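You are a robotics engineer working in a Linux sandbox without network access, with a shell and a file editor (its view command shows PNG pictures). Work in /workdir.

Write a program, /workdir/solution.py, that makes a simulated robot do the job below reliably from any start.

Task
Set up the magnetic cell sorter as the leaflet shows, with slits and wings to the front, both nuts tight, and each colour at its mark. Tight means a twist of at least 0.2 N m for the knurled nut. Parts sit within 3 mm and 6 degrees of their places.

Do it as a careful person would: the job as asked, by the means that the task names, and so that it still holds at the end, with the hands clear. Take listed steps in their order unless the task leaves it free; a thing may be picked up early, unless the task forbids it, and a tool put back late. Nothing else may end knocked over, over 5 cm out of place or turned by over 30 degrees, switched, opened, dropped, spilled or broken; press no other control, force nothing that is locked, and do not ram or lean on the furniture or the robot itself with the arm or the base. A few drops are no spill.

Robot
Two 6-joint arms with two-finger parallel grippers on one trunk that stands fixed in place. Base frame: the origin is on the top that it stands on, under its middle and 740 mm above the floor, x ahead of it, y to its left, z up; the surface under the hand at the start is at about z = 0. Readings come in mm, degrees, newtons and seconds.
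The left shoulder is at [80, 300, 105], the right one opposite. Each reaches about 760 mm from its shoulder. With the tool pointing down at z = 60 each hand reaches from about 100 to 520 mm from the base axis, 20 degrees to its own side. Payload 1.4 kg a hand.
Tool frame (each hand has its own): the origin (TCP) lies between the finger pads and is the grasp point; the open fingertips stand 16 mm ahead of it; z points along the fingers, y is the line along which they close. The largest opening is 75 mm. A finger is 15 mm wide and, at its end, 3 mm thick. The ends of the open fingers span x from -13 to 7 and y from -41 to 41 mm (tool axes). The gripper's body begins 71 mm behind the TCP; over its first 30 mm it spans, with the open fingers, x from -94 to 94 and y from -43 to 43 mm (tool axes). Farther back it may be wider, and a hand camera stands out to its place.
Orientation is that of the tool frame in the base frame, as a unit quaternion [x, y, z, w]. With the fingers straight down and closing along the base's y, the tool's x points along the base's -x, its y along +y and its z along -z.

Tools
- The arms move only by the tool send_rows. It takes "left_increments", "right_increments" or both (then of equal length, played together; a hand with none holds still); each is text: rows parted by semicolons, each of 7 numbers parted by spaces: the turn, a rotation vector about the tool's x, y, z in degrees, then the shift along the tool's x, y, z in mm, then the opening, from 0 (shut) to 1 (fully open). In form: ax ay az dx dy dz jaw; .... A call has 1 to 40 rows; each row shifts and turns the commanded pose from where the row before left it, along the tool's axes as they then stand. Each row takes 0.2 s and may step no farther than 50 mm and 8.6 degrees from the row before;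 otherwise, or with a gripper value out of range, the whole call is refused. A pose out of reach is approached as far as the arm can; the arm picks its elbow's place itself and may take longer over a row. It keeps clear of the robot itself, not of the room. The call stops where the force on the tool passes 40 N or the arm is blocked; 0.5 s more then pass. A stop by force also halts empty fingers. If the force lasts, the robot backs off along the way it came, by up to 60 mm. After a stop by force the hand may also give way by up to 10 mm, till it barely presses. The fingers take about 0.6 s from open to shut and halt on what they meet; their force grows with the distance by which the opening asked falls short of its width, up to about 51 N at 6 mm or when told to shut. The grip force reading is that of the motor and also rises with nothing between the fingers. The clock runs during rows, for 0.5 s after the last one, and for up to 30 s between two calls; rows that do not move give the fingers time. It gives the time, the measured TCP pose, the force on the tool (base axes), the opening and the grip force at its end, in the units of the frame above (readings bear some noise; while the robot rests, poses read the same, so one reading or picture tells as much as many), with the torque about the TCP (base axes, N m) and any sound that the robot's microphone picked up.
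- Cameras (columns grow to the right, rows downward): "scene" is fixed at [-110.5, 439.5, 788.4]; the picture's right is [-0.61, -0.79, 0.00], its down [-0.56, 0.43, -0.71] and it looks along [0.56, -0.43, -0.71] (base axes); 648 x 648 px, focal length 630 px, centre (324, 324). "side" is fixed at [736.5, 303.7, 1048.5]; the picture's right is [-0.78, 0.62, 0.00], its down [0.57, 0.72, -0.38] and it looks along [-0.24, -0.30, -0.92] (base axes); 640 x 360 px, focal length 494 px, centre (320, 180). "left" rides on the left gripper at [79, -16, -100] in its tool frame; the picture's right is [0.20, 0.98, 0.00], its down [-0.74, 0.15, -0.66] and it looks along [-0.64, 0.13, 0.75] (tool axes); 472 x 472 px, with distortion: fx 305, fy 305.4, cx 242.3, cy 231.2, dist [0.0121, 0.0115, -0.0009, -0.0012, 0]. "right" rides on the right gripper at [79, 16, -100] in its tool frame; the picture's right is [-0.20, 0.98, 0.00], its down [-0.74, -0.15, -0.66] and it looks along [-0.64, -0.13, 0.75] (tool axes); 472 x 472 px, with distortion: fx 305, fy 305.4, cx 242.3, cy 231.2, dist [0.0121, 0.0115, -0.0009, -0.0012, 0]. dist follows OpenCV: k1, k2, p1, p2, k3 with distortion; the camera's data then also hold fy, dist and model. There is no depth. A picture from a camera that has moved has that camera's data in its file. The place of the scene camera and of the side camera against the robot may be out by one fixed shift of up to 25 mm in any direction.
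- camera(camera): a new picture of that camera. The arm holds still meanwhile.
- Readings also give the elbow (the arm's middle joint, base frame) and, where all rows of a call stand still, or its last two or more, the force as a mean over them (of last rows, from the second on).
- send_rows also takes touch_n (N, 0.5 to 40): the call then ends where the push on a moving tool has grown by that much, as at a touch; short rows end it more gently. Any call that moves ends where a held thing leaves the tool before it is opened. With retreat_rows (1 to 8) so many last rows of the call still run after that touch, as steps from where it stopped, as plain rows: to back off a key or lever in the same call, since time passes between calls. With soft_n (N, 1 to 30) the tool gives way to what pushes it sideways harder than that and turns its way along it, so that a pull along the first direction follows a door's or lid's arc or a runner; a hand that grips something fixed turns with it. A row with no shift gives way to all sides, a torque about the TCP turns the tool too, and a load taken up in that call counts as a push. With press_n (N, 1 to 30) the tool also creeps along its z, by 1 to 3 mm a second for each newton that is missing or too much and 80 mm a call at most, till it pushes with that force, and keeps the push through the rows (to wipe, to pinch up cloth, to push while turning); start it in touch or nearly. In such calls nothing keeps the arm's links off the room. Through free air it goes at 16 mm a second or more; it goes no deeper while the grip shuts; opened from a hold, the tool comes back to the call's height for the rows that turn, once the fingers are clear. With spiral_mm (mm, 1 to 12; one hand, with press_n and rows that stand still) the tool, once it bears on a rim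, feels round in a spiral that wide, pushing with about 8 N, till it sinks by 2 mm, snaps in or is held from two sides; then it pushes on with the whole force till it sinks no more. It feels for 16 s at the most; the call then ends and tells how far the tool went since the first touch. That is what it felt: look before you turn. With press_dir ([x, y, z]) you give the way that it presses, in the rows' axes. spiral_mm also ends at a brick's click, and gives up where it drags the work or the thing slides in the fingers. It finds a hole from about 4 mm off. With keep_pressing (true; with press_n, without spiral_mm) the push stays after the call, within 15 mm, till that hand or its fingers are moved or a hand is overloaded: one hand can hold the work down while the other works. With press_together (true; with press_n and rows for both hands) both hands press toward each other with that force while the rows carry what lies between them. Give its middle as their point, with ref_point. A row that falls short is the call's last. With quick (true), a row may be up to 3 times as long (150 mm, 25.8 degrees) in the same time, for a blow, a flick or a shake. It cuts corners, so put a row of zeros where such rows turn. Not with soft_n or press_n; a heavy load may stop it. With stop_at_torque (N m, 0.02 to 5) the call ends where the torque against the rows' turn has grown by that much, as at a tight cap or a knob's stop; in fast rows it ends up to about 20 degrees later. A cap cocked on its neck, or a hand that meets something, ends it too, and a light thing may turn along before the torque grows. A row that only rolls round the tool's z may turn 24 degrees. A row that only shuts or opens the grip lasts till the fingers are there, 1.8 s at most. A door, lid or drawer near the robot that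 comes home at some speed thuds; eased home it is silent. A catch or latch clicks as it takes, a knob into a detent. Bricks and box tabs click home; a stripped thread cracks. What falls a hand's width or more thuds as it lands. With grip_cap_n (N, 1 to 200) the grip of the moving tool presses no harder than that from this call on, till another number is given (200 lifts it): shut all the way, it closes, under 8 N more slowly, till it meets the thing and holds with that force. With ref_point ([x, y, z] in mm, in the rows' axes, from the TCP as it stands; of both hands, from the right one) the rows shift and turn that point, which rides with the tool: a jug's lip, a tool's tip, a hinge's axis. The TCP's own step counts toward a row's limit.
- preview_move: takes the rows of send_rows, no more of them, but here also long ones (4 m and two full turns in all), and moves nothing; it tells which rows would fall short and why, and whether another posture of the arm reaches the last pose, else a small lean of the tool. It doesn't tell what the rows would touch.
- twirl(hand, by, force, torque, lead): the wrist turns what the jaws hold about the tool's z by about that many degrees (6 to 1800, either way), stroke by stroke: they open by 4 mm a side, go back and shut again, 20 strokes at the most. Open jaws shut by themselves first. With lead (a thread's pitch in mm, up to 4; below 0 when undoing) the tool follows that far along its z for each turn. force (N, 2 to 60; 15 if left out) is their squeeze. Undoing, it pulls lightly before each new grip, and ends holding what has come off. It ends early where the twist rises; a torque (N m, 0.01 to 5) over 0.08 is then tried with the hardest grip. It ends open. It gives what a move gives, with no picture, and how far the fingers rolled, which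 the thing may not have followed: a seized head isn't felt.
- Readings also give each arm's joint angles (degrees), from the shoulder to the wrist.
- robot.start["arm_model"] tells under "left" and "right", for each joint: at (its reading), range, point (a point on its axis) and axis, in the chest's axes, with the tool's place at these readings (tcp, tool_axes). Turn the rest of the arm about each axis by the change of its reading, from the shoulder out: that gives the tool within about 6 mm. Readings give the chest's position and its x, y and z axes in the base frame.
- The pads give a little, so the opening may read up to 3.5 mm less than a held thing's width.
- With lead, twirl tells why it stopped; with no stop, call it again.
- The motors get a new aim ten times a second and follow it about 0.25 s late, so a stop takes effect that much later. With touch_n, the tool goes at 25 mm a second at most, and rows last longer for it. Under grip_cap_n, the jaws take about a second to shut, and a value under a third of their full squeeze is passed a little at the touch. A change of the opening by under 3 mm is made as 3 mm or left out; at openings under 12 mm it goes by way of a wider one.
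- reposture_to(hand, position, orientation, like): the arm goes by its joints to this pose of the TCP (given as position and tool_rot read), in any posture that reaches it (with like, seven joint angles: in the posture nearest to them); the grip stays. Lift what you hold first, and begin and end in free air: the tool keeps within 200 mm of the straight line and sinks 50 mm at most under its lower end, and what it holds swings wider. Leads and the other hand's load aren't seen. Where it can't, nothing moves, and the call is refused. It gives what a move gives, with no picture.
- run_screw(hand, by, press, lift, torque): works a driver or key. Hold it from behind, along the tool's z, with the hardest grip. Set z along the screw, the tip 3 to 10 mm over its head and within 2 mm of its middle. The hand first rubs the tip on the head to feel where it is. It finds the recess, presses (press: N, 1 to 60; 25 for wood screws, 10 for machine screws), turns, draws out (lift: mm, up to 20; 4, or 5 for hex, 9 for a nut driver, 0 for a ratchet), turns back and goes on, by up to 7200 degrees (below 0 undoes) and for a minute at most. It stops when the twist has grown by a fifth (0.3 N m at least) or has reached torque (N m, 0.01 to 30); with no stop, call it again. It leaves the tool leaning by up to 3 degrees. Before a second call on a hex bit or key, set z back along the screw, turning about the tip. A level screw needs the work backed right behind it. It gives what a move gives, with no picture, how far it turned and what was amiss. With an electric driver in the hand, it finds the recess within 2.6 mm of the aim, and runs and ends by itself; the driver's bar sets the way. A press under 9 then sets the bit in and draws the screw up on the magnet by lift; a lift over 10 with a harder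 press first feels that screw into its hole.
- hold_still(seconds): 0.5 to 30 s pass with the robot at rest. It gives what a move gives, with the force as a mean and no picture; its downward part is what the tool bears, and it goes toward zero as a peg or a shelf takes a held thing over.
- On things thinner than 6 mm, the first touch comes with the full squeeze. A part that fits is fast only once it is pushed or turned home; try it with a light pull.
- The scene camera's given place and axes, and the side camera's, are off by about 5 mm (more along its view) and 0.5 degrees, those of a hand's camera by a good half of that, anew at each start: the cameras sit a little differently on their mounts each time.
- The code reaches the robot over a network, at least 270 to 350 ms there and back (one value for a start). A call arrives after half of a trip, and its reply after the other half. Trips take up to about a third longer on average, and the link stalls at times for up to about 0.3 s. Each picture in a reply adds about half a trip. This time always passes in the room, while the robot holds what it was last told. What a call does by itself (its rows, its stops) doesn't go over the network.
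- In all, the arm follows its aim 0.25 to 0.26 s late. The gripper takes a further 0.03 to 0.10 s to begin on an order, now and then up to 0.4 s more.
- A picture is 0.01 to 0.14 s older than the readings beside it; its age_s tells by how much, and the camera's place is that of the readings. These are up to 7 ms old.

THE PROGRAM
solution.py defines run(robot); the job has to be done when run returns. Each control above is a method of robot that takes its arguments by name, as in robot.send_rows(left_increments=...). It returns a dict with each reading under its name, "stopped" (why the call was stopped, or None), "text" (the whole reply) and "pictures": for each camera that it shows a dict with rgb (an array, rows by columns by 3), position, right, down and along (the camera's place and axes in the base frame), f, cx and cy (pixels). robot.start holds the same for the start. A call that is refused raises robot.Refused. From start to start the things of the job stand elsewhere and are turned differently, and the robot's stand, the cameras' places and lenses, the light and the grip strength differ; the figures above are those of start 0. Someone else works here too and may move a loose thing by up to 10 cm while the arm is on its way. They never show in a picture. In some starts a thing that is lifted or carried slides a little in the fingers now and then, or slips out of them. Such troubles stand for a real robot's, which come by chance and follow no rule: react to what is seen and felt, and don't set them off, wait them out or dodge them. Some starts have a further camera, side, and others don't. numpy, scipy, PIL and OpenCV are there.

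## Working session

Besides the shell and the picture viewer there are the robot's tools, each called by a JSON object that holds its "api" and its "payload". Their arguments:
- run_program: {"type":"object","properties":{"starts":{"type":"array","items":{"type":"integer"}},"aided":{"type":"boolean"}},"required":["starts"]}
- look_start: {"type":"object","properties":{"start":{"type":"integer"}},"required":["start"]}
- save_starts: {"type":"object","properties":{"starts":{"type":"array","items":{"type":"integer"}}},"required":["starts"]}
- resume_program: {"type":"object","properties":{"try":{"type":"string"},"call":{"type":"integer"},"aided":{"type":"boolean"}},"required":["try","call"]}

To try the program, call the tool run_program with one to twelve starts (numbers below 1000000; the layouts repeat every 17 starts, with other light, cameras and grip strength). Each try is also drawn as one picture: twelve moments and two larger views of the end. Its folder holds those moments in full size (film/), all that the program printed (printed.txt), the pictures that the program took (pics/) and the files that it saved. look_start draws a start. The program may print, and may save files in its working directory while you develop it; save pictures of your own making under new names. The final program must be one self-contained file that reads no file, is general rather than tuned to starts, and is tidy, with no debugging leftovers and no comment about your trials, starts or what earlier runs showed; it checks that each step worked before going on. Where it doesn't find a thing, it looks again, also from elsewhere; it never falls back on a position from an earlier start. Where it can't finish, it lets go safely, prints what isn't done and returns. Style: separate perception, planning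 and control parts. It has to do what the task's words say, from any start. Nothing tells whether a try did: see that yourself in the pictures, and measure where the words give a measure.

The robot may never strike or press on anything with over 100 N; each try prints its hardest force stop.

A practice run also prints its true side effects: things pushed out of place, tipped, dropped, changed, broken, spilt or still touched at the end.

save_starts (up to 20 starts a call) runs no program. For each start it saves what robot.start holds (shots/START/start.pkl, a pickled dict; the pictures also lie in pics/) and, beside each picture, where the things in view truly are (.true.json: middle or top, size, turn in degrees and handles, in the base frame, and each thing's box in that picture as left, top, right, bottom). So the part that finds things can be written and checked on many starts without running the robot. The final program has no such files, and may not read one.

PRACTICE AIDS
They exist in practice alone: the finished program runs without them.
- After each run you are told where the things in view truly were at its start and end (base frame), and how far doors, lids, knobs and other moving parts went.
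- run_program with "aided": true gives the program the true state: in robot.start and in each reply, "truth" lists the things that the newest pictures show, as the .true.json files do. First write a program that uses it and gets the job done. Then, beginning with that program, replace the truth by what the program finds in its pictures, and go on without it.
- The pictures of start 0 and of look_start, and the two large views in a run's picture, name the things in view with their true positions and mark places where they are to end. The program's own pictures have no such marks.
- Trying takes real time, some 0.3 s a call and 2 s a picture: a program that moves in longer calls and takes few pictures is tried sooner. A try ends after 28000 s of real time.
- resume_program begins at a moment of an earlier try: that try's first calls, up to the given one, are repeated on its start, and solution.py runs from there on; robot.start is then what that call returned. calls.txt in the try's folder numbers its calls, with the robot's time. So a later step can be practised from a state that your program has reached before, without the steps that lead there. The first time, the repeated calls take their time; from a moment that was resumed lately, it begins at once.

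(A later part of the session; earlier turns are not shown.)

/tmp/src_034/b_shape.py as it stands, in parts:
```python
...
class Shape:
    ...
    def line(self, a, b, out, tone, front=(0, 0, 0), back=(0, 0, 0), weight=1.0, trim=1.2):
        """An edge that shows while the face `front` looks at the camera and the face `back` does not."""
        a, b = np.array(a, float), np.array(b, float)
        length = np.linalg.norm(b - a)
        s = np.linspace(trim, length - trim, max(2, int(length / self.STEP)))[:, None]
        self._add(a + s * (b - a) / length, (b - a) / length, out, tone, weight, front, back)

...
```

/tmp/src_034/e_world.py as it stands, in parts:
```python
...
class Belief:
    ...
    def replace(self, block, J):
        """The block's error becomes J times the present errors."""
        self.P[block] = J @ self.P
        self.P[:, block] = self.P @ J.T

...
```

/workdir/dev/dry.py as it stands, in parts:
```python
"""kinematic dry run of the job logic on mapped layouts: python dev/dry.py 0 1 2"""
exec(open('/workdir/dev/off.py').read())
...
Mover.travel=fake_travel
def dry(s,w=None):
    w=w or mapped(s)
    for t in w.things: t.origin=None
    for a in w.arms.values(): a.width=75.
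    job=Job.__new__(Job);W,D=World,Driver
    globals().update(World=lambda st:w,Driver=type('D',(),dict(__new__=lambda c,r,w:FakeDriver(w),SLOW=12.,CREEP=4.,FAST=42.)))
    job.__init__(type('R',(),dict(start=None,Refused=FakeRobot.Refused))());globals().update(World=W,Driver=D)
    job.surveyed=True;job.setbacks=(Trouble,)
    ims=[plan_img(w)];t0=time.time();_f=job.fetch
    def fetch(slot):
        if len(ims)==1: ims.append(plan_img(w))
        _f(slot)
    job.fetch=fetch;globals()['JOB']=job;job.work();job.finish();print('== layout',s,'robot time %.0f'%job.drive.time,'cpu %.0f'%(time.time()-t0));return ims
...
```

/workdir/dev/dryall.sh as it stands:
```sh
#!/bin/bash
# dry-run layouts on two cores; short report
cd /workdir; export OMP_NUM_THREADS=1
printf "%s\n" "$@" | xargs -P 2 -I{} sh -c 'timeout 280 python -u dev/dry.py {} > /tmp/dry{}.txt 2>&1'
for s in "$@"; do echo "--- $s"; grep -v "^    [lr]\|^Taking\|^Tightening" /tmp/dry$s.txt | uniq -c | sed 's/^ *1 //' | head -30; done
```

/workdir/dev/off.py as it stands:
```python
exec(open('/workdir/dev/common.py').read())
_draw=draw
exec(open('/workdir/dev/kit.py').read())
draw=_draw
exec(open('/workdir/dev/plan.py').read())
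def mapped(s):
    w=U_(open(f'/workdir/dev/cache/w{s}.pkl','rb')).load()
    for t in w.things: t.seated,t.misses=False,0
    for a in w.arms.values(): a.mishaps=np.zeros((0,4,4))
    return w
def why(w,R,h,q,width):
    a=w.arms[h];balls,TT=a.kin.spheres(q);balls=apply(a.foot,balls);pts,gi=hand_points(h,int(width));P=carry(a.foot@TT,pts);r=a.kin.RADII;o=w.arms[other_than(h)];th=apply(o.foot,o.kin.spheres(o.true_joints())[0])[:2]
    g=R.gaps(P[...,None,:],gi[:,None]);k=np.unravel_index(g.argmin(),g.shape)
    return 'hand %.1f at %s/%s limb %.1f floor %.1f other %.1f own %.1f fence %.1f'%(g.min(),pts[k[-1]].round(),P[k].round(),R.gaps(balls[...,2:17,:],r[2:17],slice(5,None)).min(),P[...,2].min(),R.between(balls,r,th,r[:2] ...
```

```bash
cd /workdir && time dev/dryall.sh 6 7 8 9 10 13 | grep -v "load does not follow\|Moving the stand"
```

```text
--- 6
Laying the rack down for another grip.
Laying the bar down for another grip.
   stroke right 116.0 tilt 30
Drawing the nut nearer.
Laying the nut down for another grip.
   stroke right 80.0 tilt 15
      2 Laying the column down for another grip.
The sorter is set up.
== layout 6 robot time 1339 cpu 29
--- 7
Drawing the rack nearer.
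Setting the bar aside.
Setting the rack aside.
      2 Drawing the nut nearer.
Laying the nut down for another grip.
   stroke left 120.0 tilt 47
Drawing the nut nearer.
   !! room -6.0
   !! room -5.1
   !! room -4.2
--- 8
Drawing the nut nearer.
Laying the rack down for another grip.
   !! room -1.1
   stroke left 128.0 tilt 44
Drawing the nut nearer.
   stroke left 136.0 tilt 35
The sorter is set up.
== layout 8 robot time 1184 cpu 48
--- 9
   stroke right 136.0 tilt 47
   stroke left 136.0 tilt 35
      2 Laying the column down for another grip.
The sorter is set up.
== layout 9 robot time 1003 cpu 16
--- 10
Drawing the nut nearer.
   !! room -3.7
   !! room -0.7
Setting the rack aside.
Not done: rack 1, tube 1, tube 2, tube 3, tube 4, bar 1, nut 1, nut 2, column 1, column 2, column 3, column 4, strainer 1, strainer 2, strainer 3, strainer 4.
== layout 10 robot time 322 cpu 32
--- 13
Laying the rack down for another grip.
Laying the bar down for another grip.
   stroke right 136.0 tilt 47
   stroke right 124.0 tilt 30
The sorter is set up.
== layout 13 robot time 919 cpu 13
real	1m40.404s
user	3m0.036s
sys	0m8.632s
```

```bash
cd /workdir && cat src/o_handle.py
```

```text
# ------------------------------------------------------- control: handling parts

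class Handler:
    """Picks parts up, lays them down, lowers them into their seats, and slides things along the table."""

    SLID = (1.0, 0.2, 1.0, 0.3, 4.0, 0.3)
    OFFSETS = (0.0, 0.0, 1.5, -1.5, 1.3j, -1.3j)
    MOST_TRAIL, MOST_TWIST = 125.0, 16.0
    NO_FORCE, FINGERTIP = (np.zeros(3), np.zeros(3)), np.array([0.0, 0.0, 15.0])

    def __init__(self, scout):
        self.scout, self.mover, self.drive, self.world = scout, scout.mover, scout.drive, scout.world
        self.touched = self.attempt = None

    def blame(self):
        """Keep in mind that the last pose at which a hand went to work has not served."""
        if self.attempt is not None:
            arm, tool = self.attempt
            arm.mishaps, self.attempt = np.concatenate([arm.mishaps, tool[None]]), None

    def expect(self, hand, thing):
        """Look at a thing that the hand is about to touch."""
        self.touched = thing
        thing.loosen(SEATED if thing.parent else resting(0.5, 0.3))
        witness = thing.lineage()[0] if thing.kind == "column" else thing
        if self.scout.look(hand).verdict.get(witness) is False:
            raise Missed(witness)

    def shut(self, hand, width, force):
        """Shut the fingers on something of this width."""
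        for _ in range(3):
            found = self.drive.jaws(hand, 0.0, force)
            if found < width + 1.0:
                break
        if not -4.5 < found - width < 3.0:
            raise Trouble(f"the fingers met {found:.0f} mm in place of {width:.0f} mm")

    def grasp(self, hand, thing, grip, width, force, then=(), start=backed, spare=SPARE):
        """Look at a thing from close by, and grip it; `then` are the tool poses that will follow."""
        self.drive.opening[hand] = width + spare
        tool = thing.pose() @ grip
        self.attempt = self.world.arms[hand], tool
        self.mover.approach(hand, [start(tool, Planner.HOVER), tool, *then])
        self.expect(hand, thing)
        tool = thing.pose() @ grip
        self.mover.line(hand, [start(tool, 15.0), tool])
        for _ in range(2):
            self.drive.settle(hand, tool, tries=3)
            if np.linalg.norm(self.drive.miss(hand, tool)[:3]) < 5.0:
                return self.shut(hand, width, force)
        raise Trouble("the hand has met something on its way to the grip")

    def pick(self, hand, thing, grip):
        """Grip a part and lift it free; the fingers have set it straight between them."""
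        arm, handling, lift = self.world.arms[hand], HANDLING[thing.kind], lift_for(thing)
        self.grasp(hand, thing, grip, width_at(thing.kind, grip), handling.force, [shifted(thing.pose() @ grip, lift * UP)])
        thing.origin, stood = (thing.parent, thing.local), thing.pose()[2, 2] > ERECT
        thing.hand_to(arm)
        L, point = thing.local, apply(inv(thing.local), (0.0, 0.0, 5.0))
        point *= (0, 0, 1) if thing.small else (1, 0, 1)
        axis = L[:3, 2] if thing.small else L[:3, 1]
        R = from_rotvec(np.degrees(np.cross(axis, unit(axis * ((1, 0, 1) if thing.small else (0, 1, 0)))))) @ L[:3, :3]
        if thing.kind == "column":
            R = R @ axis_rot(2, np.angle(planar(R[1]), deg=True) % COLUMN_FACET - COLUMN_FACET / 2)
        thing.put(arm, pose(R, apply(L, point) * (1, 0, 1) - R @ point), in_hand(handling.swivel if stood else 1.5))
        thing.seated, arm.load = False, handling.mass
        self.drive.force[hand] = 9.81 * handling.mass * UP, apply(thing.local, thing.shape.ball()[0])
        self.drive.relax(hand)
        self.mover.line(hand, [shifted(arm.pose(), lift * UP)])

    def remeasure(self, hand, thing, views):
        """Allow that a held part has slid, most likely down or round the grip; where no view shows it so, it has not."""
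        belief, back, up = self.world.belief, adjoint(inv(thing.local)), self.world.arms[hand].pose()[2, :3]
        slid, before = np.diag(np.square(self.SLID)), belief.P.copy()
        slid[:3, :3] += np.outer(3.0 * up, 3.0 * up)
        belief.widen(thing.block, back @ slid @ back.T)
        with self.world.meanwhile():
            seen = [self.world.observe(view, [thing])[thing] for view in views]
        if not any(seen):
            belief.P = before

    def inspect(self, hand, thing, support=None):
        """Measure how a part lies in the fingers, and where its support is."""
        view = self.scout.look(hand)
        if not view.verdict.get(thing):
            self.remeasure(hand, thing, [view])
        for link in support.lineage()[:1] if support else ():
            if view.verdict.get(link) is False:
                raise Missed(link)
        return view

    def second_opinion(self, hand, thing, view):
        """Have the other hand's camera look from the side at the held part and what lies under it."""
        foot = thing.pose()[:3, 3]
        sides = list(self.scout.round_about(foot, 200.0, 1, thing.shape.ball()[1], [unit(foot - view.T[:3, 3])]))
        if sides:
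            self.remeasure(hand, thing, sides)
            self.mover.rest(other_than(hand))

    def unload(self, hand):
        self.drive.force[hand], self.world.arms[hand].load = self.NO_FORCE, 0.0
        self.drive.relax(hand)

    def release(self, hand, thing, support, local, sigma):
        """Let go of a part that rests at a pose on a support, back off and look at it."""
        self.unload(hand)
        thing.put(support, local, sigma)
        self.drive.jaws(hand, HANDLING[thing.kind].width + 10.0)
        self.mover.check(hand, self.mover.withdraw(hand, [thing]))
        return self.scout.look(hand)

    def lay(self, hand, thing, place):
        """Set the held part down on the table."""
        def tool(z):
            return shifted(place, z * UP) @ inv(thing.local)

        self.mover.approach(hand, [tool(Planner.LIFT), tool(0.0)])
        self.inspect(hand, thing)
        self.mover.line(hand, [tool(5.0)])
        self.drive.settle(hand, tool(5.0), thing.local[:3, 3], across=3.0, tries=3)
        self.mover.line(hand, [tool(-2.0)], Driver.CREEP)
        rest = shifted(place, (thing.pose() - place)[:3, 3] * (1, 1, 0))
        view = self.release(hand, thing, None, rest, resting(2.5, 2.0) if place[2, 2] > ERECT else (3, 3, 0.5, 2, 2, 5))
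        if not self.scout.confirm(thing, view):
            raise Missed(thing)

    def lower(self, hand, thing, place, depth):
        """Aim the held part just over the mouth of its place and lower it; gives whether it may be let go."""
        handling, above, corners = HANDLING[thing.kind], depth + 3.5, thing.shape.corners
        for z in (above, *np.arange(above - 9.0, 2.0, -10.0), -handling.push):
            tool = shifted(place, z * UP) @ inv(thing.local)
            self.mover.line(hand, [tool], Driver.SLOW if z == above else 3.0 if z > above - 12.0 else 6.0)
            if z == above:
                self.drive.settle(hand, tool, thing.local[:3, 3], handling.across, 1.2, handling.turn, 8)
            height = (apply(thing.pose(), corners) - apply(place, corners))[:, 2].max()
            if z < above and height > max(z, 0.3) + 3.5:
                return height < handling.guided
        return height > -4.2

    def aims(self, hand, thing, support, seat, rise):
        """Poses at which to try the held part, each after a fresh look from above the seat."""
        arm = self.world.arms[hand]
        for attempt, offset in enumerate(self.OFFSETS):
            hover = shifted(support.pose() @ seat, rise * UP) @ inv(thing.local)
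            if attempt == 0:
                self.attempt = arm, shifted(hover, -rise * UP)
                higher = self.drive.reachable(hand, [shifted(hover, z * UP) for z in (25.0, 12.0) if arm.load > 0.1], 2.0)[:1]
                self.mover.approach(hand, [*higher, hover, shifted(hover, -rise * UP)])
                if higher:      # a heavy part hangs lower and more aslant on the way than at rest
                    self.drive.settle(hand, higher[0], across=4.0, height=4.0, turn=2.0, tries=2)
                    self.mover.line(hand, [hover])
            else:
                self.mover.line(hand, [shifted(arm.pose(), (hover - arm.pose())[2, 3] * UP), hover])
                thing.loosen(0.5 * in_hand(HANDLING[thing.kind].swivel))
            self.drive.settle(hand, hover, across=3.0, height=3.0, tries=2)
            view = self.inspect(hand, thing, support)
            if attempt == 1:
                self.second_opinion(hand, thing, view)
            ahead = planar(np.cross(UP, hover[:3, 1]))
            yield shifted(support.pose() @ seat, spatial(offset * ahead))

    def insert(self, hand, thing, support, seat, turn, depth):
        """Put the held part, turned by one of its symmetries, into a seat; gives a view of it there, or None."""
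        for place in self.aims(hand, thing, support, seat @ turn, depth + 12.0):
            if self.lower(hand, thing, place, depth):
                return self.release(hand, thing, support, seat, SEATED)
        self.mover.line(hand, [shifted(self.world.arms[hand].pose(), (depth + 12.0) * UP)])
        return None

    def put_down(self, hand, thing, support, local):
        """Put the held part on the table or into a holder."""
        if support is None:
            return self.lay(hand, thing, local)
        depth = apply(inv(local), support.shape.corners)[:, 2].max()
        if self.insert(hand, thing, support, local, np.eye(4), depth) is None:
            raise Trouble(f"the {thing.name} does not go into its holder")

    def drag(self, hand, tools):
        """Take the hand, and what it has hold of, along the table; each leg makes up for how far it trails and is turned."""
        drive, arm, wound = self.drive, self.world.arms[hand], 0.0
        ends = tools[[*range(2, len(tools) - 1, 2), -1, -1, -1, -1]]
        self.mover.line(hand, tools[1:3], 10.0)
        for last, tool in zip(ends, ends[1:]):
            aim, trail = drive.aim[hand], drive.miss(hand, last)
            if np.linalg.norm((aim - arm.pose())[:2, 3]) > self.MOST_TRAIL:
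                raise Trouble("the load does not follow the hand")
            step = drive.miss(hand, tool) - trail
            shift = (step + 0.8 * trail)[:3] * (1, 1, 0)
            if np.linalg.norm(shift) > 5.0:
                more = np.clip(wound + 0.7 * trail[5], -self.MOST_TWIST, self.MOST_TWIST) - wound
                wound, shares = wound + more, np.linspace(0.0, 1.0, 3 + int(np.linalg.norm(shift) / 12.0))[1:]
                aims = pose(axis_rot(2, shares * (step[5] + more)) @ aim[:3, :3], aim[:3, 3] + np.outer(shares, shift))
                stop = drive.send(hand, aims)
                if stop and np.linalg.norm(drive.miss(hand, ends[-1])[:2]) < 30.0:
                    return
                self.mover.check(hand, stop)

    def tow(self, tow):
        """Pull the stand along by a post."""
        hand, stand, arm = tow.hand, self.world.stand, self.world.arms[tow.hand]
        grips = inv(tow.track[0]) @ tow.tools
        self.grasp(hand, stand, grips[0], 14.0, 200.0, tow.tools, lambda T, distance: T @ pose(p=(0, 0, -distance)), 26.0)
        track = stand.pose() @ inv(tow.track[0]) @ tow.track
        try:
            self.drag(hand, stand.pose() @ grips)
        finally:
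            self.unload(hand)
            posts = carry(track, spatial(np.array([tow.post])))[:, 0]
            k = np.linalg.norm((posts - arm.pose()[:3, 3])[:, :2], axis=1).argmin()
            stand.put(None, shifted(track[k], (arm.pose()[:3, 3] - posts[k]) * (1, 1, 0)), resting(12.0, 7.0))
        self.drive.jaws(hand, 45.0)
        self.mover.line(hand, [arm.pose() @ pose(p=(0, 0, -Planner.HOVER))])

    def lay_fingers_on(self, hand, thing, pull):
        """Bring the shut fingers down over a part and press on it; gives the poses of the pull as it now must go."""
        drive, arm = self.drive, self.world.arms[hand]
        drive.opening[hand], self.attempt = 0.0, (arm, pull.tools[0])
        self.mover.approach(hand, [shifted(pull.tools[0], Raker.HOVER * UP), *pull.tools])
        self.expect(hand, thing)
        moved = (thing.pose() - pull.track[0])[:3, 3] * (1, 1, 0)
        shares = [share for share in (1.0, 0.5) if drive.reachable(hand, [shifted(pull.tools[0], share * moved)], 1.5)]
        tools = shifted(pull.tools, max(shares, default=0.0) * moved)
        self.mover.line(hand, [shifted(tools[0], 5.0 * UP)])
        drive.settle(hand, shifted(tools[0], 5.0 * UP), self.FINGERTIP, 2.0, 4.0, 3.0, 3)
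        self.mover.line(hand, [shifted(tools[0], -5.0 * UP)], Driver.CREEP)
        push = 2.5 + 4.0 * HANDLING[thing.kind].mass
        drive.force[hand], arm.load = (-push * UP, self.FINGERTIP), -push / 9.81
        drive.relax(hand)
        drive.force[hand] = push * (0.5 * unit((tools[1] - tools[0])[:3, 3]) - UP), self.FINGERTIP
        return tools

    def scrape(self, hand, thing, pull):
        """Draw a part along under the shut fingers, step by step, for as long as it follows them."""
        tools, arm = self.lay_fingers_on(hand, thing, pull), self.world.arms[hand]
        ahead = 12.0 * unit((tools[1] - tools[0])[:3, 3]) - 8.0 * UP
        for tool, move in zip(tools[1:], pull.track[1:] @ inv(pull.track[:-1])):
            self.mover.line(hand, [tool], 7.0)
            before = thing.pose()
            thing.put(None, move @ before, resting(4.0, 4.0))
            if self.scout.look(hand).verdict.get(thing) is False:
                thing.put(None, before, resting(8.0, 5.0))
                break
            if thing.shape.distance(apply(inv(thing.pose()), apply(arm.pose(), self.FINGERTIP) + ahead)) > 3.0:
                break
        self.unload(hand)

    def rake(self, thing, pull):
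        """Draw a far part nearer along the table."""
        hand, handling = pull.hand, HANDLING[thing.kind]
        if pull.gripped:
            grips = inv(pull.track[0]) @ pull.tools
            self.grasp(hand, thing, grips[0], handling.width, handling.force, pull.tools)
            self.drag(hand, thing.pose() @ grips)
            self.unload(hand)
            self.drive.jaws(hand, handling.width + 14.0)
            thing.put(None, pull.track[-1], resting(12.0, 7.0))
        else:
            self.scrape(hand, thing, pull)
            thing.loosen(resting(3.0, 2.0))
        self.mover.line(hand, [shifted(self.world.arms[hand].pose(), 45.0 * UP)])


class Tightener:
    """Starts the nuts on their posts, runs them down stroke by stroke and tightens them."""

    PITCH, HOME, TORQUE, LEAST_TORQUE = 1.25, POST_SHOULDER + BAR_TOP, 0.55, 0.36

    def __init__(self, handler):
        self.handler, self.scout, self.mover = handler, handler.scout, handler.mover
        self.drive, self.world = handler.drive, handler.world

    def swing(self, hand, place, grip, first, last, pace=Driver.FAST):
        headings = np.linspace(first, last, 2 + int(abs(last - first) / 11.0))[1:]
        self.mover.line(hand, turned_about(place, grip, headings), pace)

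    def start(self, hand, nut, seat):
        """Set the held nut on its post and turn it, under a light push, till it has sunk onto the thread.

        Gives a view of it there, or None.
        """
        world, drive, arm = self.world, self.drive, self.world.arms[hand]
        top = apply(world.stand.pose(), seat[:3, 3])
        first, last = longest_stroke(arm, top, inv(nut.local), Room(world, [world.bar]))
        if first == last:
            return None
        turned = inv(world.stand.pose()) @ turned_about(top, inv(nut.local), first) @ nut.local
        for place in self.handler.aims(hand, nut, world.stand, turned, rise_for("nut")):
            grip, point, top = inv(nut.local), nut.local[:3, 3], place[:3, 3]
            over = turned_about(top + (POST_TOP + 3.0 - NUT_START) * UP, grip, first)
            self.mover.line(hand, [over])
            drive.settle(hand, over, point, 0.5, 1.2, 1.0, 8)
            self.mover.line(hand, [turned_about(top - UP, grip, first)], 3.0)
            carrying, drive.force[hand] = drive.force[hand], (-2.0 * UP, point)
            for ends, allowed in (((first, last), 1.3), ((last, first), -np.inf), ((first, last), 2.1)):
                self.swing(hand, top - UP, grip, *ends, 30.0)
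                off = nut.pose()[:3, 3] - apply(world.stand.pose(), seat[:3, 3])
                if off[2] + 0.5 * max(np.hypot(*off[:2]) - 2.0, 0.0) < allowed:
                    return self.handler.release(hand, nut, world.stand, seat, (0.2, 0.2, 1.0, 0.5, 0.5, 0.1))
            drive.force[hand] = carrying
        self.mover.line(hand, [shifted(arm.pose(), rise_for("nut") * UP)])
        return None

    def torque(self, hand):
        return self.drive.reply[hand + "_torque"][2]

    def wrench(self, hand, place, grip, first, last):
        """Turn in small steps till the twist is high enough; gives whether it has become so."""
        torques, heading = [0.0], first
        while heading > last + 3.0:
            heading = max(heading - (7.0 if torques[-1] > 0.18 else 16.0), last)
            self.mover.line(hand, [turned_about(place, grip, heading)], 20.0)
            torques.append(self.torque(hand))
            if np.mean(torques[-2:]) > self.TORQUE or (len(torques) > 6 and min(torques[-6:]) > self.LEAST_TORQUE):
                return True
        return False

    def tighten(self, nut, seat):
        """Run a started nut down and tighten it."""
        world, drive, width = self.world, self.drive, HANDLING["nut"].width
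        hand, grip, first, last = best_stroke(world, nut)
        point, heights, tight = inv(grip)[:3, 3], [], False
        per_turn = int(np.ceil(360.0 / max(first - last, 10.0)))
        drive.opening[hand] = width + 12.0
        stroke = turned_about(nut.pose()[:3, 3], grip, np.linspace(first, last, 5))
        self.mover.approach(hand, [shifted(stroke[0], rise_for("nut") * UP), *stroke])
        self.handler.expect(hand, nut)
        while not tight and len(heights) < 10 * per_turn:
            place = apply(world.stand.pose(), (*seat[:2, 3], max(nut.local[2, 3], self.HOME)))
            if heights:
                self.swing(hand, place, grip, last, first)
            else:
                self.mover.line(hand, [turned_about(place, grip, first)])
            drive.settle(hand, turned_about(place, grip, first), point, 1.0, 1.2, 2.0, 4)
            heights.append(nut.local[2, 3])
            snug = heights[-1] < self.HOME + 0.5 or (len(heights) > per_turn and heights[-1 - per_turn] - heights[-1] < 0.35)
            self.handler.shut(hand, width, 200.0 if snug else 20.0)
            drive.force[hand] = -(1.5 if heights[-1] > NUT_START - 1.5 else 0.0) * UP, point
            if snug:
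                tight = self.wrench(hand, place, grip, first, last)
            else:
                self.swing(hand, place - 0.4 * UP, grip, first, last)
            self.handler.unload(hand)
            drive.jaws(hand, width + 12.0)
            nut.loosen((0, 0, 0.6, 0, 0, 0))
            self.scout.look(hand)
        self.mover.check(hand, self.mover.withdraw(hand, [nut]))
        if not tight or nut.local[2, 3] > self.HOME + 2.5:
            raise Trouble("the nut does not run down")
```

```bash
cd /workdir && cat src/p_job.py
```

```text
# ------------------------------------------------------------------ the job

SUPPORTS = {"tube": "rack", "column": "bar", "strainer": "column"}


class Job:
    """Takes the leaflet's steps in their order; each action is chosen afresh from what is known of the table."""

    MOST_STEPS, MOST_TROUBLES, MOST_ASIDES = 200, 10, 4

    def __init__(self, robot):
        self.world = World(robot.start)
        self.drive = Driver(robot, self.world)
        self.mover = Mover(self.drive)
        self.scout = Scout(self.mover)
        self.handler = Handler(self.scout)
        self.tightener = Tightener(self.handler)
        self.setbacks = Trouble, robot.Refused, ArithmeticError, AttributeError, LookupError, TypeError, ValueError, cv2.error
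        self.filled, self.tight, self.refused, self.asides, self.put_off = {}, set(), set(), Counter(), Counter()
        self.fitness, self.arranged_for, self.surveyed, self.checked = None, None, False, False

    # -- what is done, and what is next

    def open_slots(self):
        """The (kind, index) of the seats that are not done; a row is filled without gaps, the farthest seat first."""
        def rank(slot):
            (kind, index), stand = slot, self.world.stand
            place = planar(apply(stand.pose(), seat_on_stand(*slot)[:3, 3])) if stand.known else 0.0
            alone = not any(self.occupant((kind, index + step)) for step in (-1, 0, 1))
            distance = min(abs(place - arm.root()) for arm in self.world.arms.values())
            return ORDER.index(kind), self.put_off[slot], alone, -distance

        slots = [(kind, i) for kind in ORDER for i in range(SEATS[kind])]
        slots = [s for s in slots if not self.occupant(s) or (s[0] == "nut" and self.occupant(s) not in self.tight)]
        return sorted(slots, key=rank)

    def occupant(self, slot):
        thing = self.filled.get(slot)
        return thing if thing is not None and thing.seated else None

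    def seat(self, slot):
        """The support of a slot, and the seat's pose on it."""
        kind, index = slot
        if kind not in SUPPORTS:
            return self.world.stand, seat_on_stand(*slot)
        below = SUPPORTS[kind], index if kind == "strainer" else 0
        return self.filled[below], inv(seat_on_stand(*below)) @ seat_on_stand(*slot)

    def suits(self, thing, slot):
        return thing.kind == slot[0] and not thing.seated and thing.colour in (None, self.world.stand.shape.order[slot[1]])

    def loose(self):
        return [t for t in self.world.known() if t.kind in ORDER and t.parent is None]

    def note_seated(self, thing, slot):
        self.filled = {s: t for s, t in self.filled.items() if t is not thing}
        self.filled[slot], thing.seated, thing.misses = thing, True, 0
        self.tight.discard(thing)
        self.put_off.clear()

    # -- making room

    def rake(self, thing):
        pull = Raker(self.world, thing).best()
        if pull:
            print(f"Drawing the {thing.name} nearer.")
            self.handler.rake(thing, pull)
            self.find(thing)
            start, end, now = (planar(T[:3, 3]) for T in (pull.track[0], pull.track[-1], thing.pose()))
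            if abs(now - start) < 0.3 * abs(end - start):
                self.handler.blame()
        return pull is not None

    def tow(self, tow):
        """Move the stand, and look for it and for the parts that it may have pushed."""
        print("Moving the stand.")
        stand = self.world.stand
        self.handler.tow(tow)
        self.find(stand)
        swerve = (stand.pose() - tow.track[-1])[:3, 3] * np.linspace(0, 1, len(tow.track))[:, None]
        track = inv(np.array([*shifted(tow.track, swerve), stand.pose()]))
        for part in self.loose():
            if stand.shape.distance(carry(track, apply(part.pose(), part.shape.skin(10.0)))).min() < 3.0:
                self.find(part)

    def set_aside(self, part, reserved, stand_at):
        """Move a loose part out of the reserved places, to where it can be taken when its turn comes."""
        world = self.world
        self.asides[part] += 1
        if self.asides[part] > self.MOST_ASIDES:
            return False
        gone = [t for t in self.loose() if ORDER.index(t.kind) < ORDER.index(part.kind)]
        later = Room(world, [part, world.stand, *gone], built(world, stand_at, part.kind))
        index = world.stand.shape.order.index(part.colour) if part.colour else 0
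        planner = Planner(world, part, reserved=reserved, later=later)
        move = planner.first_takes and planner.detour(stand_at @ seat_on_stand(part.kind, index))
        if not move:
            return not planner.first_takes and self.rake(part)
        print(f"Setting the {part.name} aside.")
        self.handler.pick(move.hand, part, move.grip)
        self.handler.lay(move.hand, part, move.goal)
        return True

    def arrange(self):
        """One action toward having all parts within reach and the stand where all its seats are; False if none is needed."""
        world = self.world
        for part in self.loose():
            if not Planner(world, part, [world.stand, *self.loose()]).first_takes and self.rake(part):
                return True
        self.fitness = self.fitness or Fitness(world)
        shift = StandPlanner(world, self.fitness).best()
        reserved = [(world.stand.shape, T) for tow in shift.tows for T in tow.track]
        if any(self.set_aside(part, reserved, shift.goal) for part in shift.in_the_way):
            return True
        if not shift.tows or not (shift.needed or Room(world, [world.stand]).lets_pass(world.stand.shape, shift.tows[0].track)):
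            return False
        self.tow(shift.tows[0])
        return True

    def unblock(self, thing, goal):
        """Move what keeps a part from being taken to its seat, or draw the part nearer."""
        world = self.world
        if thing.parent is None and not Planner(world, thing).first_takes and self.rake(thing):
            return True
        ends = np.array([thing.middle(), goal[:3, 3]])
        near = sorted((t for t in self.loose() if t is not thing), key=lambda t: t.shape.distance(apply(inv(t.pose()), ends)).min())
        for count in range(1, min(len(near), 4) + 1):
            planner = Planner(world, thing, near[:count])
            if planner.best(goal) or (thing.parent is None and not planner.first_takes and Raker(world, thing, planner.now).best()):
                zone = Shape()
                zone.drum(0, 0, 0, 1.0, 110.0)
                reserved = [(zone, pose(p=point * (1, 1, 0))) for point in (*ends, near[count - 1].middle())]
                return any(self.set_aside(part, reserved, world.stand.pose()) for part in near[count - 1::-1])
        return thing.parent is None and self.rake(thing)

    # -- fitting parts

    def fetch(self, slot):
        """Take a part for a slot; where one grip does not do, lay it down to be taken again."""
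        support, seat = self.seat(slot)
        goal, parts = support.pose() @ seat, [t for t in self.world.known() if self.suits(t, slot)]
        moves = [(Planner(self.world, part, grace=min(self.put_off[slot], 3.0)).best(goal), part) for part in parts]
        move, part = min(((m, p) for m, p in moves if m), key=lambda r: r[0].cost, default=(None, None))
        if move is None:
            if not any(self.unblock(part, goal) for part in parts):
                self.put_off[slot] += 1
                raise Trouble(f"no {slot[0]} can be brought to its seat")
            return
        print(f"Taking the {part.name}." if move.final else f"Laying the {part.name} down for another grip.")
        self.handler.pick(move.hand, part, move.grip)
        if not move.final:
            self.handler.put_down(move.hand, part, move.support, move.goal)

    def deliver(self, hand, thing, slot):
        """Put the held part into its seat or, where that cannot be done from this grip, back."""
        support, seat = self.seat(slot)
        cost, turn = rate(self.world.arms[hand], thing.kind, support.pose() @ seat, Grips(inv(thing.local)[None], np.zeros(1)),
                          rise_for(thing.kind), Room(self.world), grace=3.0)
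        if not self.suits(thing, slot) or not np.isfinite(cost[0]) or thing in self.refused:
            self.refused.discard(thing)
            print(f"Putting the {thing.name} back.")
            return self.stow(hand)
        if thing.kind == "nut":
            view = self.tightener.start(hand, thing, seat)
        else:
            view = self.handler.insert(hand, thing, support, seat, symmetries(thing.kind)[turn[0]], HANDLING[thing.kind].depth)
        if view is None:
            self.refused.add(thing)
            raise Trouble(f"the {thing.name} does not go into its seat")
        self.note_seated(thing, slot)
        if not self.scout.confirm(thing, view):
            raise Missed(thing)

    def check(self):
        """Look the sorter over from several sides; what does not show in its seat is marked to be looked for."""
        views = list(self.scout.round_about(apply(self.world.stand.pose(), (0.0, 0.0, 110.0)), 240.0, 3, 100.0))
        for thing in self.filled.values():
            verdicts = [view.verdict.get(thing) for view in views]
            thing.misses = 3 if verdicts.count(False) > verdicts.count(True) else 0
        self.checked = True

    # -- when things go wrong

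    def find(self, thing, near=None, guesses=()):
        if not self.scout.locate(thing, near, guesses):
            thing.misses = -3
            print(f"The {thing.name} does not show.")

    def let_go_of(self, hand, thing):
        """A part has slipped out: it may have fallen back to where it came from, or into its seat."""
        near, slots = thing.middle() * (1, 1, 0) + 15.0 * UP, [s for s in self.open_slots()[:1] if self.suits(thing, s)]
        seats = [self.seat(slot) for slot in slots]
        thing.parent = thing.local = None
        self.handler.unload(hand)
        self.free(hand)
        self.find(thing, near, [thing.origin, *seats])
        if seats and thing.parent is seats[0][0]:
            self.note_seated(thing, slots[0])

    def free(self, hand):
        """Take a hand back into free air, with its fingers open unless they hold a part."""
        arm = self.world.arms[hand]
        if self.world.held_by(hand):
            up = self.drive.reachable(hand, [shifted(arm.pose(), z * UP) for z in (50.0, 25.0)], 1.0)
            self.drive.line(hand, up[:1] or [arm.pose()])
            return
        self.handler.unload(hand)
        if self.drive.opening[hand] == 0.0:
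            self.drive.jaws(hand, arm.width + 14.0)
        self.mover.withdraw(hand)

    def recover(self, trouble):
        print(f"Trouble: {trouble}.")
        self.handler.blame()
        for hand in HANDS:
            if self.mover.emptied(hand):
                self.let_go_of(hand, self.world.held_by(hand))
                return
        hand = self.mover.busy
        if hand:
            self.mover.wait(other_than(hand), self.world.arms[hand].true_joints()[None])
            self.free(hand)
        suspect = trouble.thing if isinstance(trouble, Missed) else self.handler.touched
        if suspect is not None and not suspect.held:
            self.find(suspect)

    # -- the whole

    def step(self):
        """Do the next thing that the job needs; False when nothing is left."""
        world = self.world
        if not self.surveyed:
            self.surveyed = bool(self.scout.survey())
            return True
        for thing in world.things:
            if (thing.misses >= 2 + thing.seated and not thing.held) or (not thing.known and thing.misses >= 0):
                self.find(thing)
        slots = self.open_slots()
        if not slots:
            done = self.checked
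            if not done:
                self.check()
            return not done
        if not world.stand.known:
            raise Trouble("the stand does not show")
        self.checked, slot = False, slots[0]
        holding = [hand for hand in HANDS if world.held_by(hand)]
        if holding:
            self.deliver(holding[0], world.held_by(holding[0]), slot)
        elif self.occupant(slot):
            print("Tightening the nut.")
            self.tightener.tighten(self.occupant(slot), seat_on_stand(*slot))
            self.tight.add(self.occupant(slot))
        elif not any(t.seated for t in world.things) and not self.is_arranged():
            self.arranged_for = None if self.arrange() else world.stand.pose()
        else:
            self.fetch(slot)
        return True

    def is_arranged(self):
        return self.arranged_for is not None and np.abs(untwist(inv(self.arranged_for) @ self.world.stand.pose())).max() < 8.0

    def work(self):
        troubles, trouble, left = 0, None, None
        for _ in range(self.MOST_STEPS):
            try:
                if trouble is not None:
                    self.recover(trouble)
                trouble = None
                if not self.step():
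                    return
            except self.setbacks as error:
                trouble, count = error, len(self.open_slots())
                troubles, left = troubles + 1 if count == left else 1, count
                if count and troubles % 4 == 0:
                    self.put_off[self.open_slots()[0]] += 1
                if troubles > self.MOST_TROUBLES:
                    print(f"Giving up: {error}.")
                    return

    def stow(self, hand):
        thing = self.world.held_by(hand)
        if thing is not None:
            self.handler.put_down(hand, thing, *thing.origin)

    def finish(self):
        """Put down what is held, take both hands clear, and tell what is not done."""
        for hand, action in product(HANDS, (self.stow, self.mover.rest)):
            try:
                action(hand)
            except self.setbacks as error:
                print(f"Trouble: {error}.")
        left = [f"{kind} {index + 1}" for kind, index in self.open_slots()]
        print("Not done: " + ", ".join(left) + "." if left else "The sorter is set up.")


def run(robot):
    job = Job(robot)
    job.work()
    job.finish()
```

```bash
cd /workdir && python - <<'E'
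p='dev/dry.py';s=open(p).read()
s=s.replace("def dry(s,w=None):","Handler.drag=lambda s,h,tools: s.mover.line(h,tools[1:],10.0)\ndef dry(s,w=None):")
open(p,'w').write(s)
E
time dev/dryall.sh 0 3 7 10 | head -90
```

```text
--- 0
Drawing the rack nearer.
Drawing the nut nearer.
Moving the stand.
Laying the bar down for another grip.
   stroke right 136.0 tilt 47
   stroke left 136.0 tilt 44
      3 Trouble: no strainer can be brought to its seat.
   !! room -9.6
Trouble: no strainer can be brought to its seat.
Laying the yellow strainer down for another grip.
The sorter is set up.
== layout 0 robot time 1067 cpu 47
--- 3
Drawing the bar nearer.
Drawing the nut nearer.
Setting the orange strainer aside.
      2 Moving the stand.
Laying the rack down for another grip.
Laying the bar down for another grip.
   stroke right 136.0 tilt 47
Laying the nut down for another grip.
   stroke right 128.0 tilt 25
The sorter is set up.
== layout 3 robot time 1097 cpu 29
--- 7
Drawing the rack nearer.
Setting the bar aside.
Setting the rack aside.
      2 Moving the stand.
      2 Drawing the nut nearer.
   !! room -6.0
   !! room -5.1
   !! room -4.2
Drawing the nut nearer.
Moving the stand.
   stroke left 120.0 tilt 47
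   stroke left 128.0 tilt 30
The sorter is set up.
== layout 7 robot time 1133 cpu 34
--- 10
Drawing the nut nearer.
   !! room -3.7
   !! room -0.7
Setting the rack aside.
      4 Moving the stand.
   stroke left 112.0 tilt 44
   stroke right 136.0 tilt 40
      3 Laying the column down for another grip.
Laying the orange strainer down for another grip.
The sorter is set up.
== layout 10 robot time 1193 cpu 30
real	1m17.113s
user	2m14.435s
sys	0m4.563s
```

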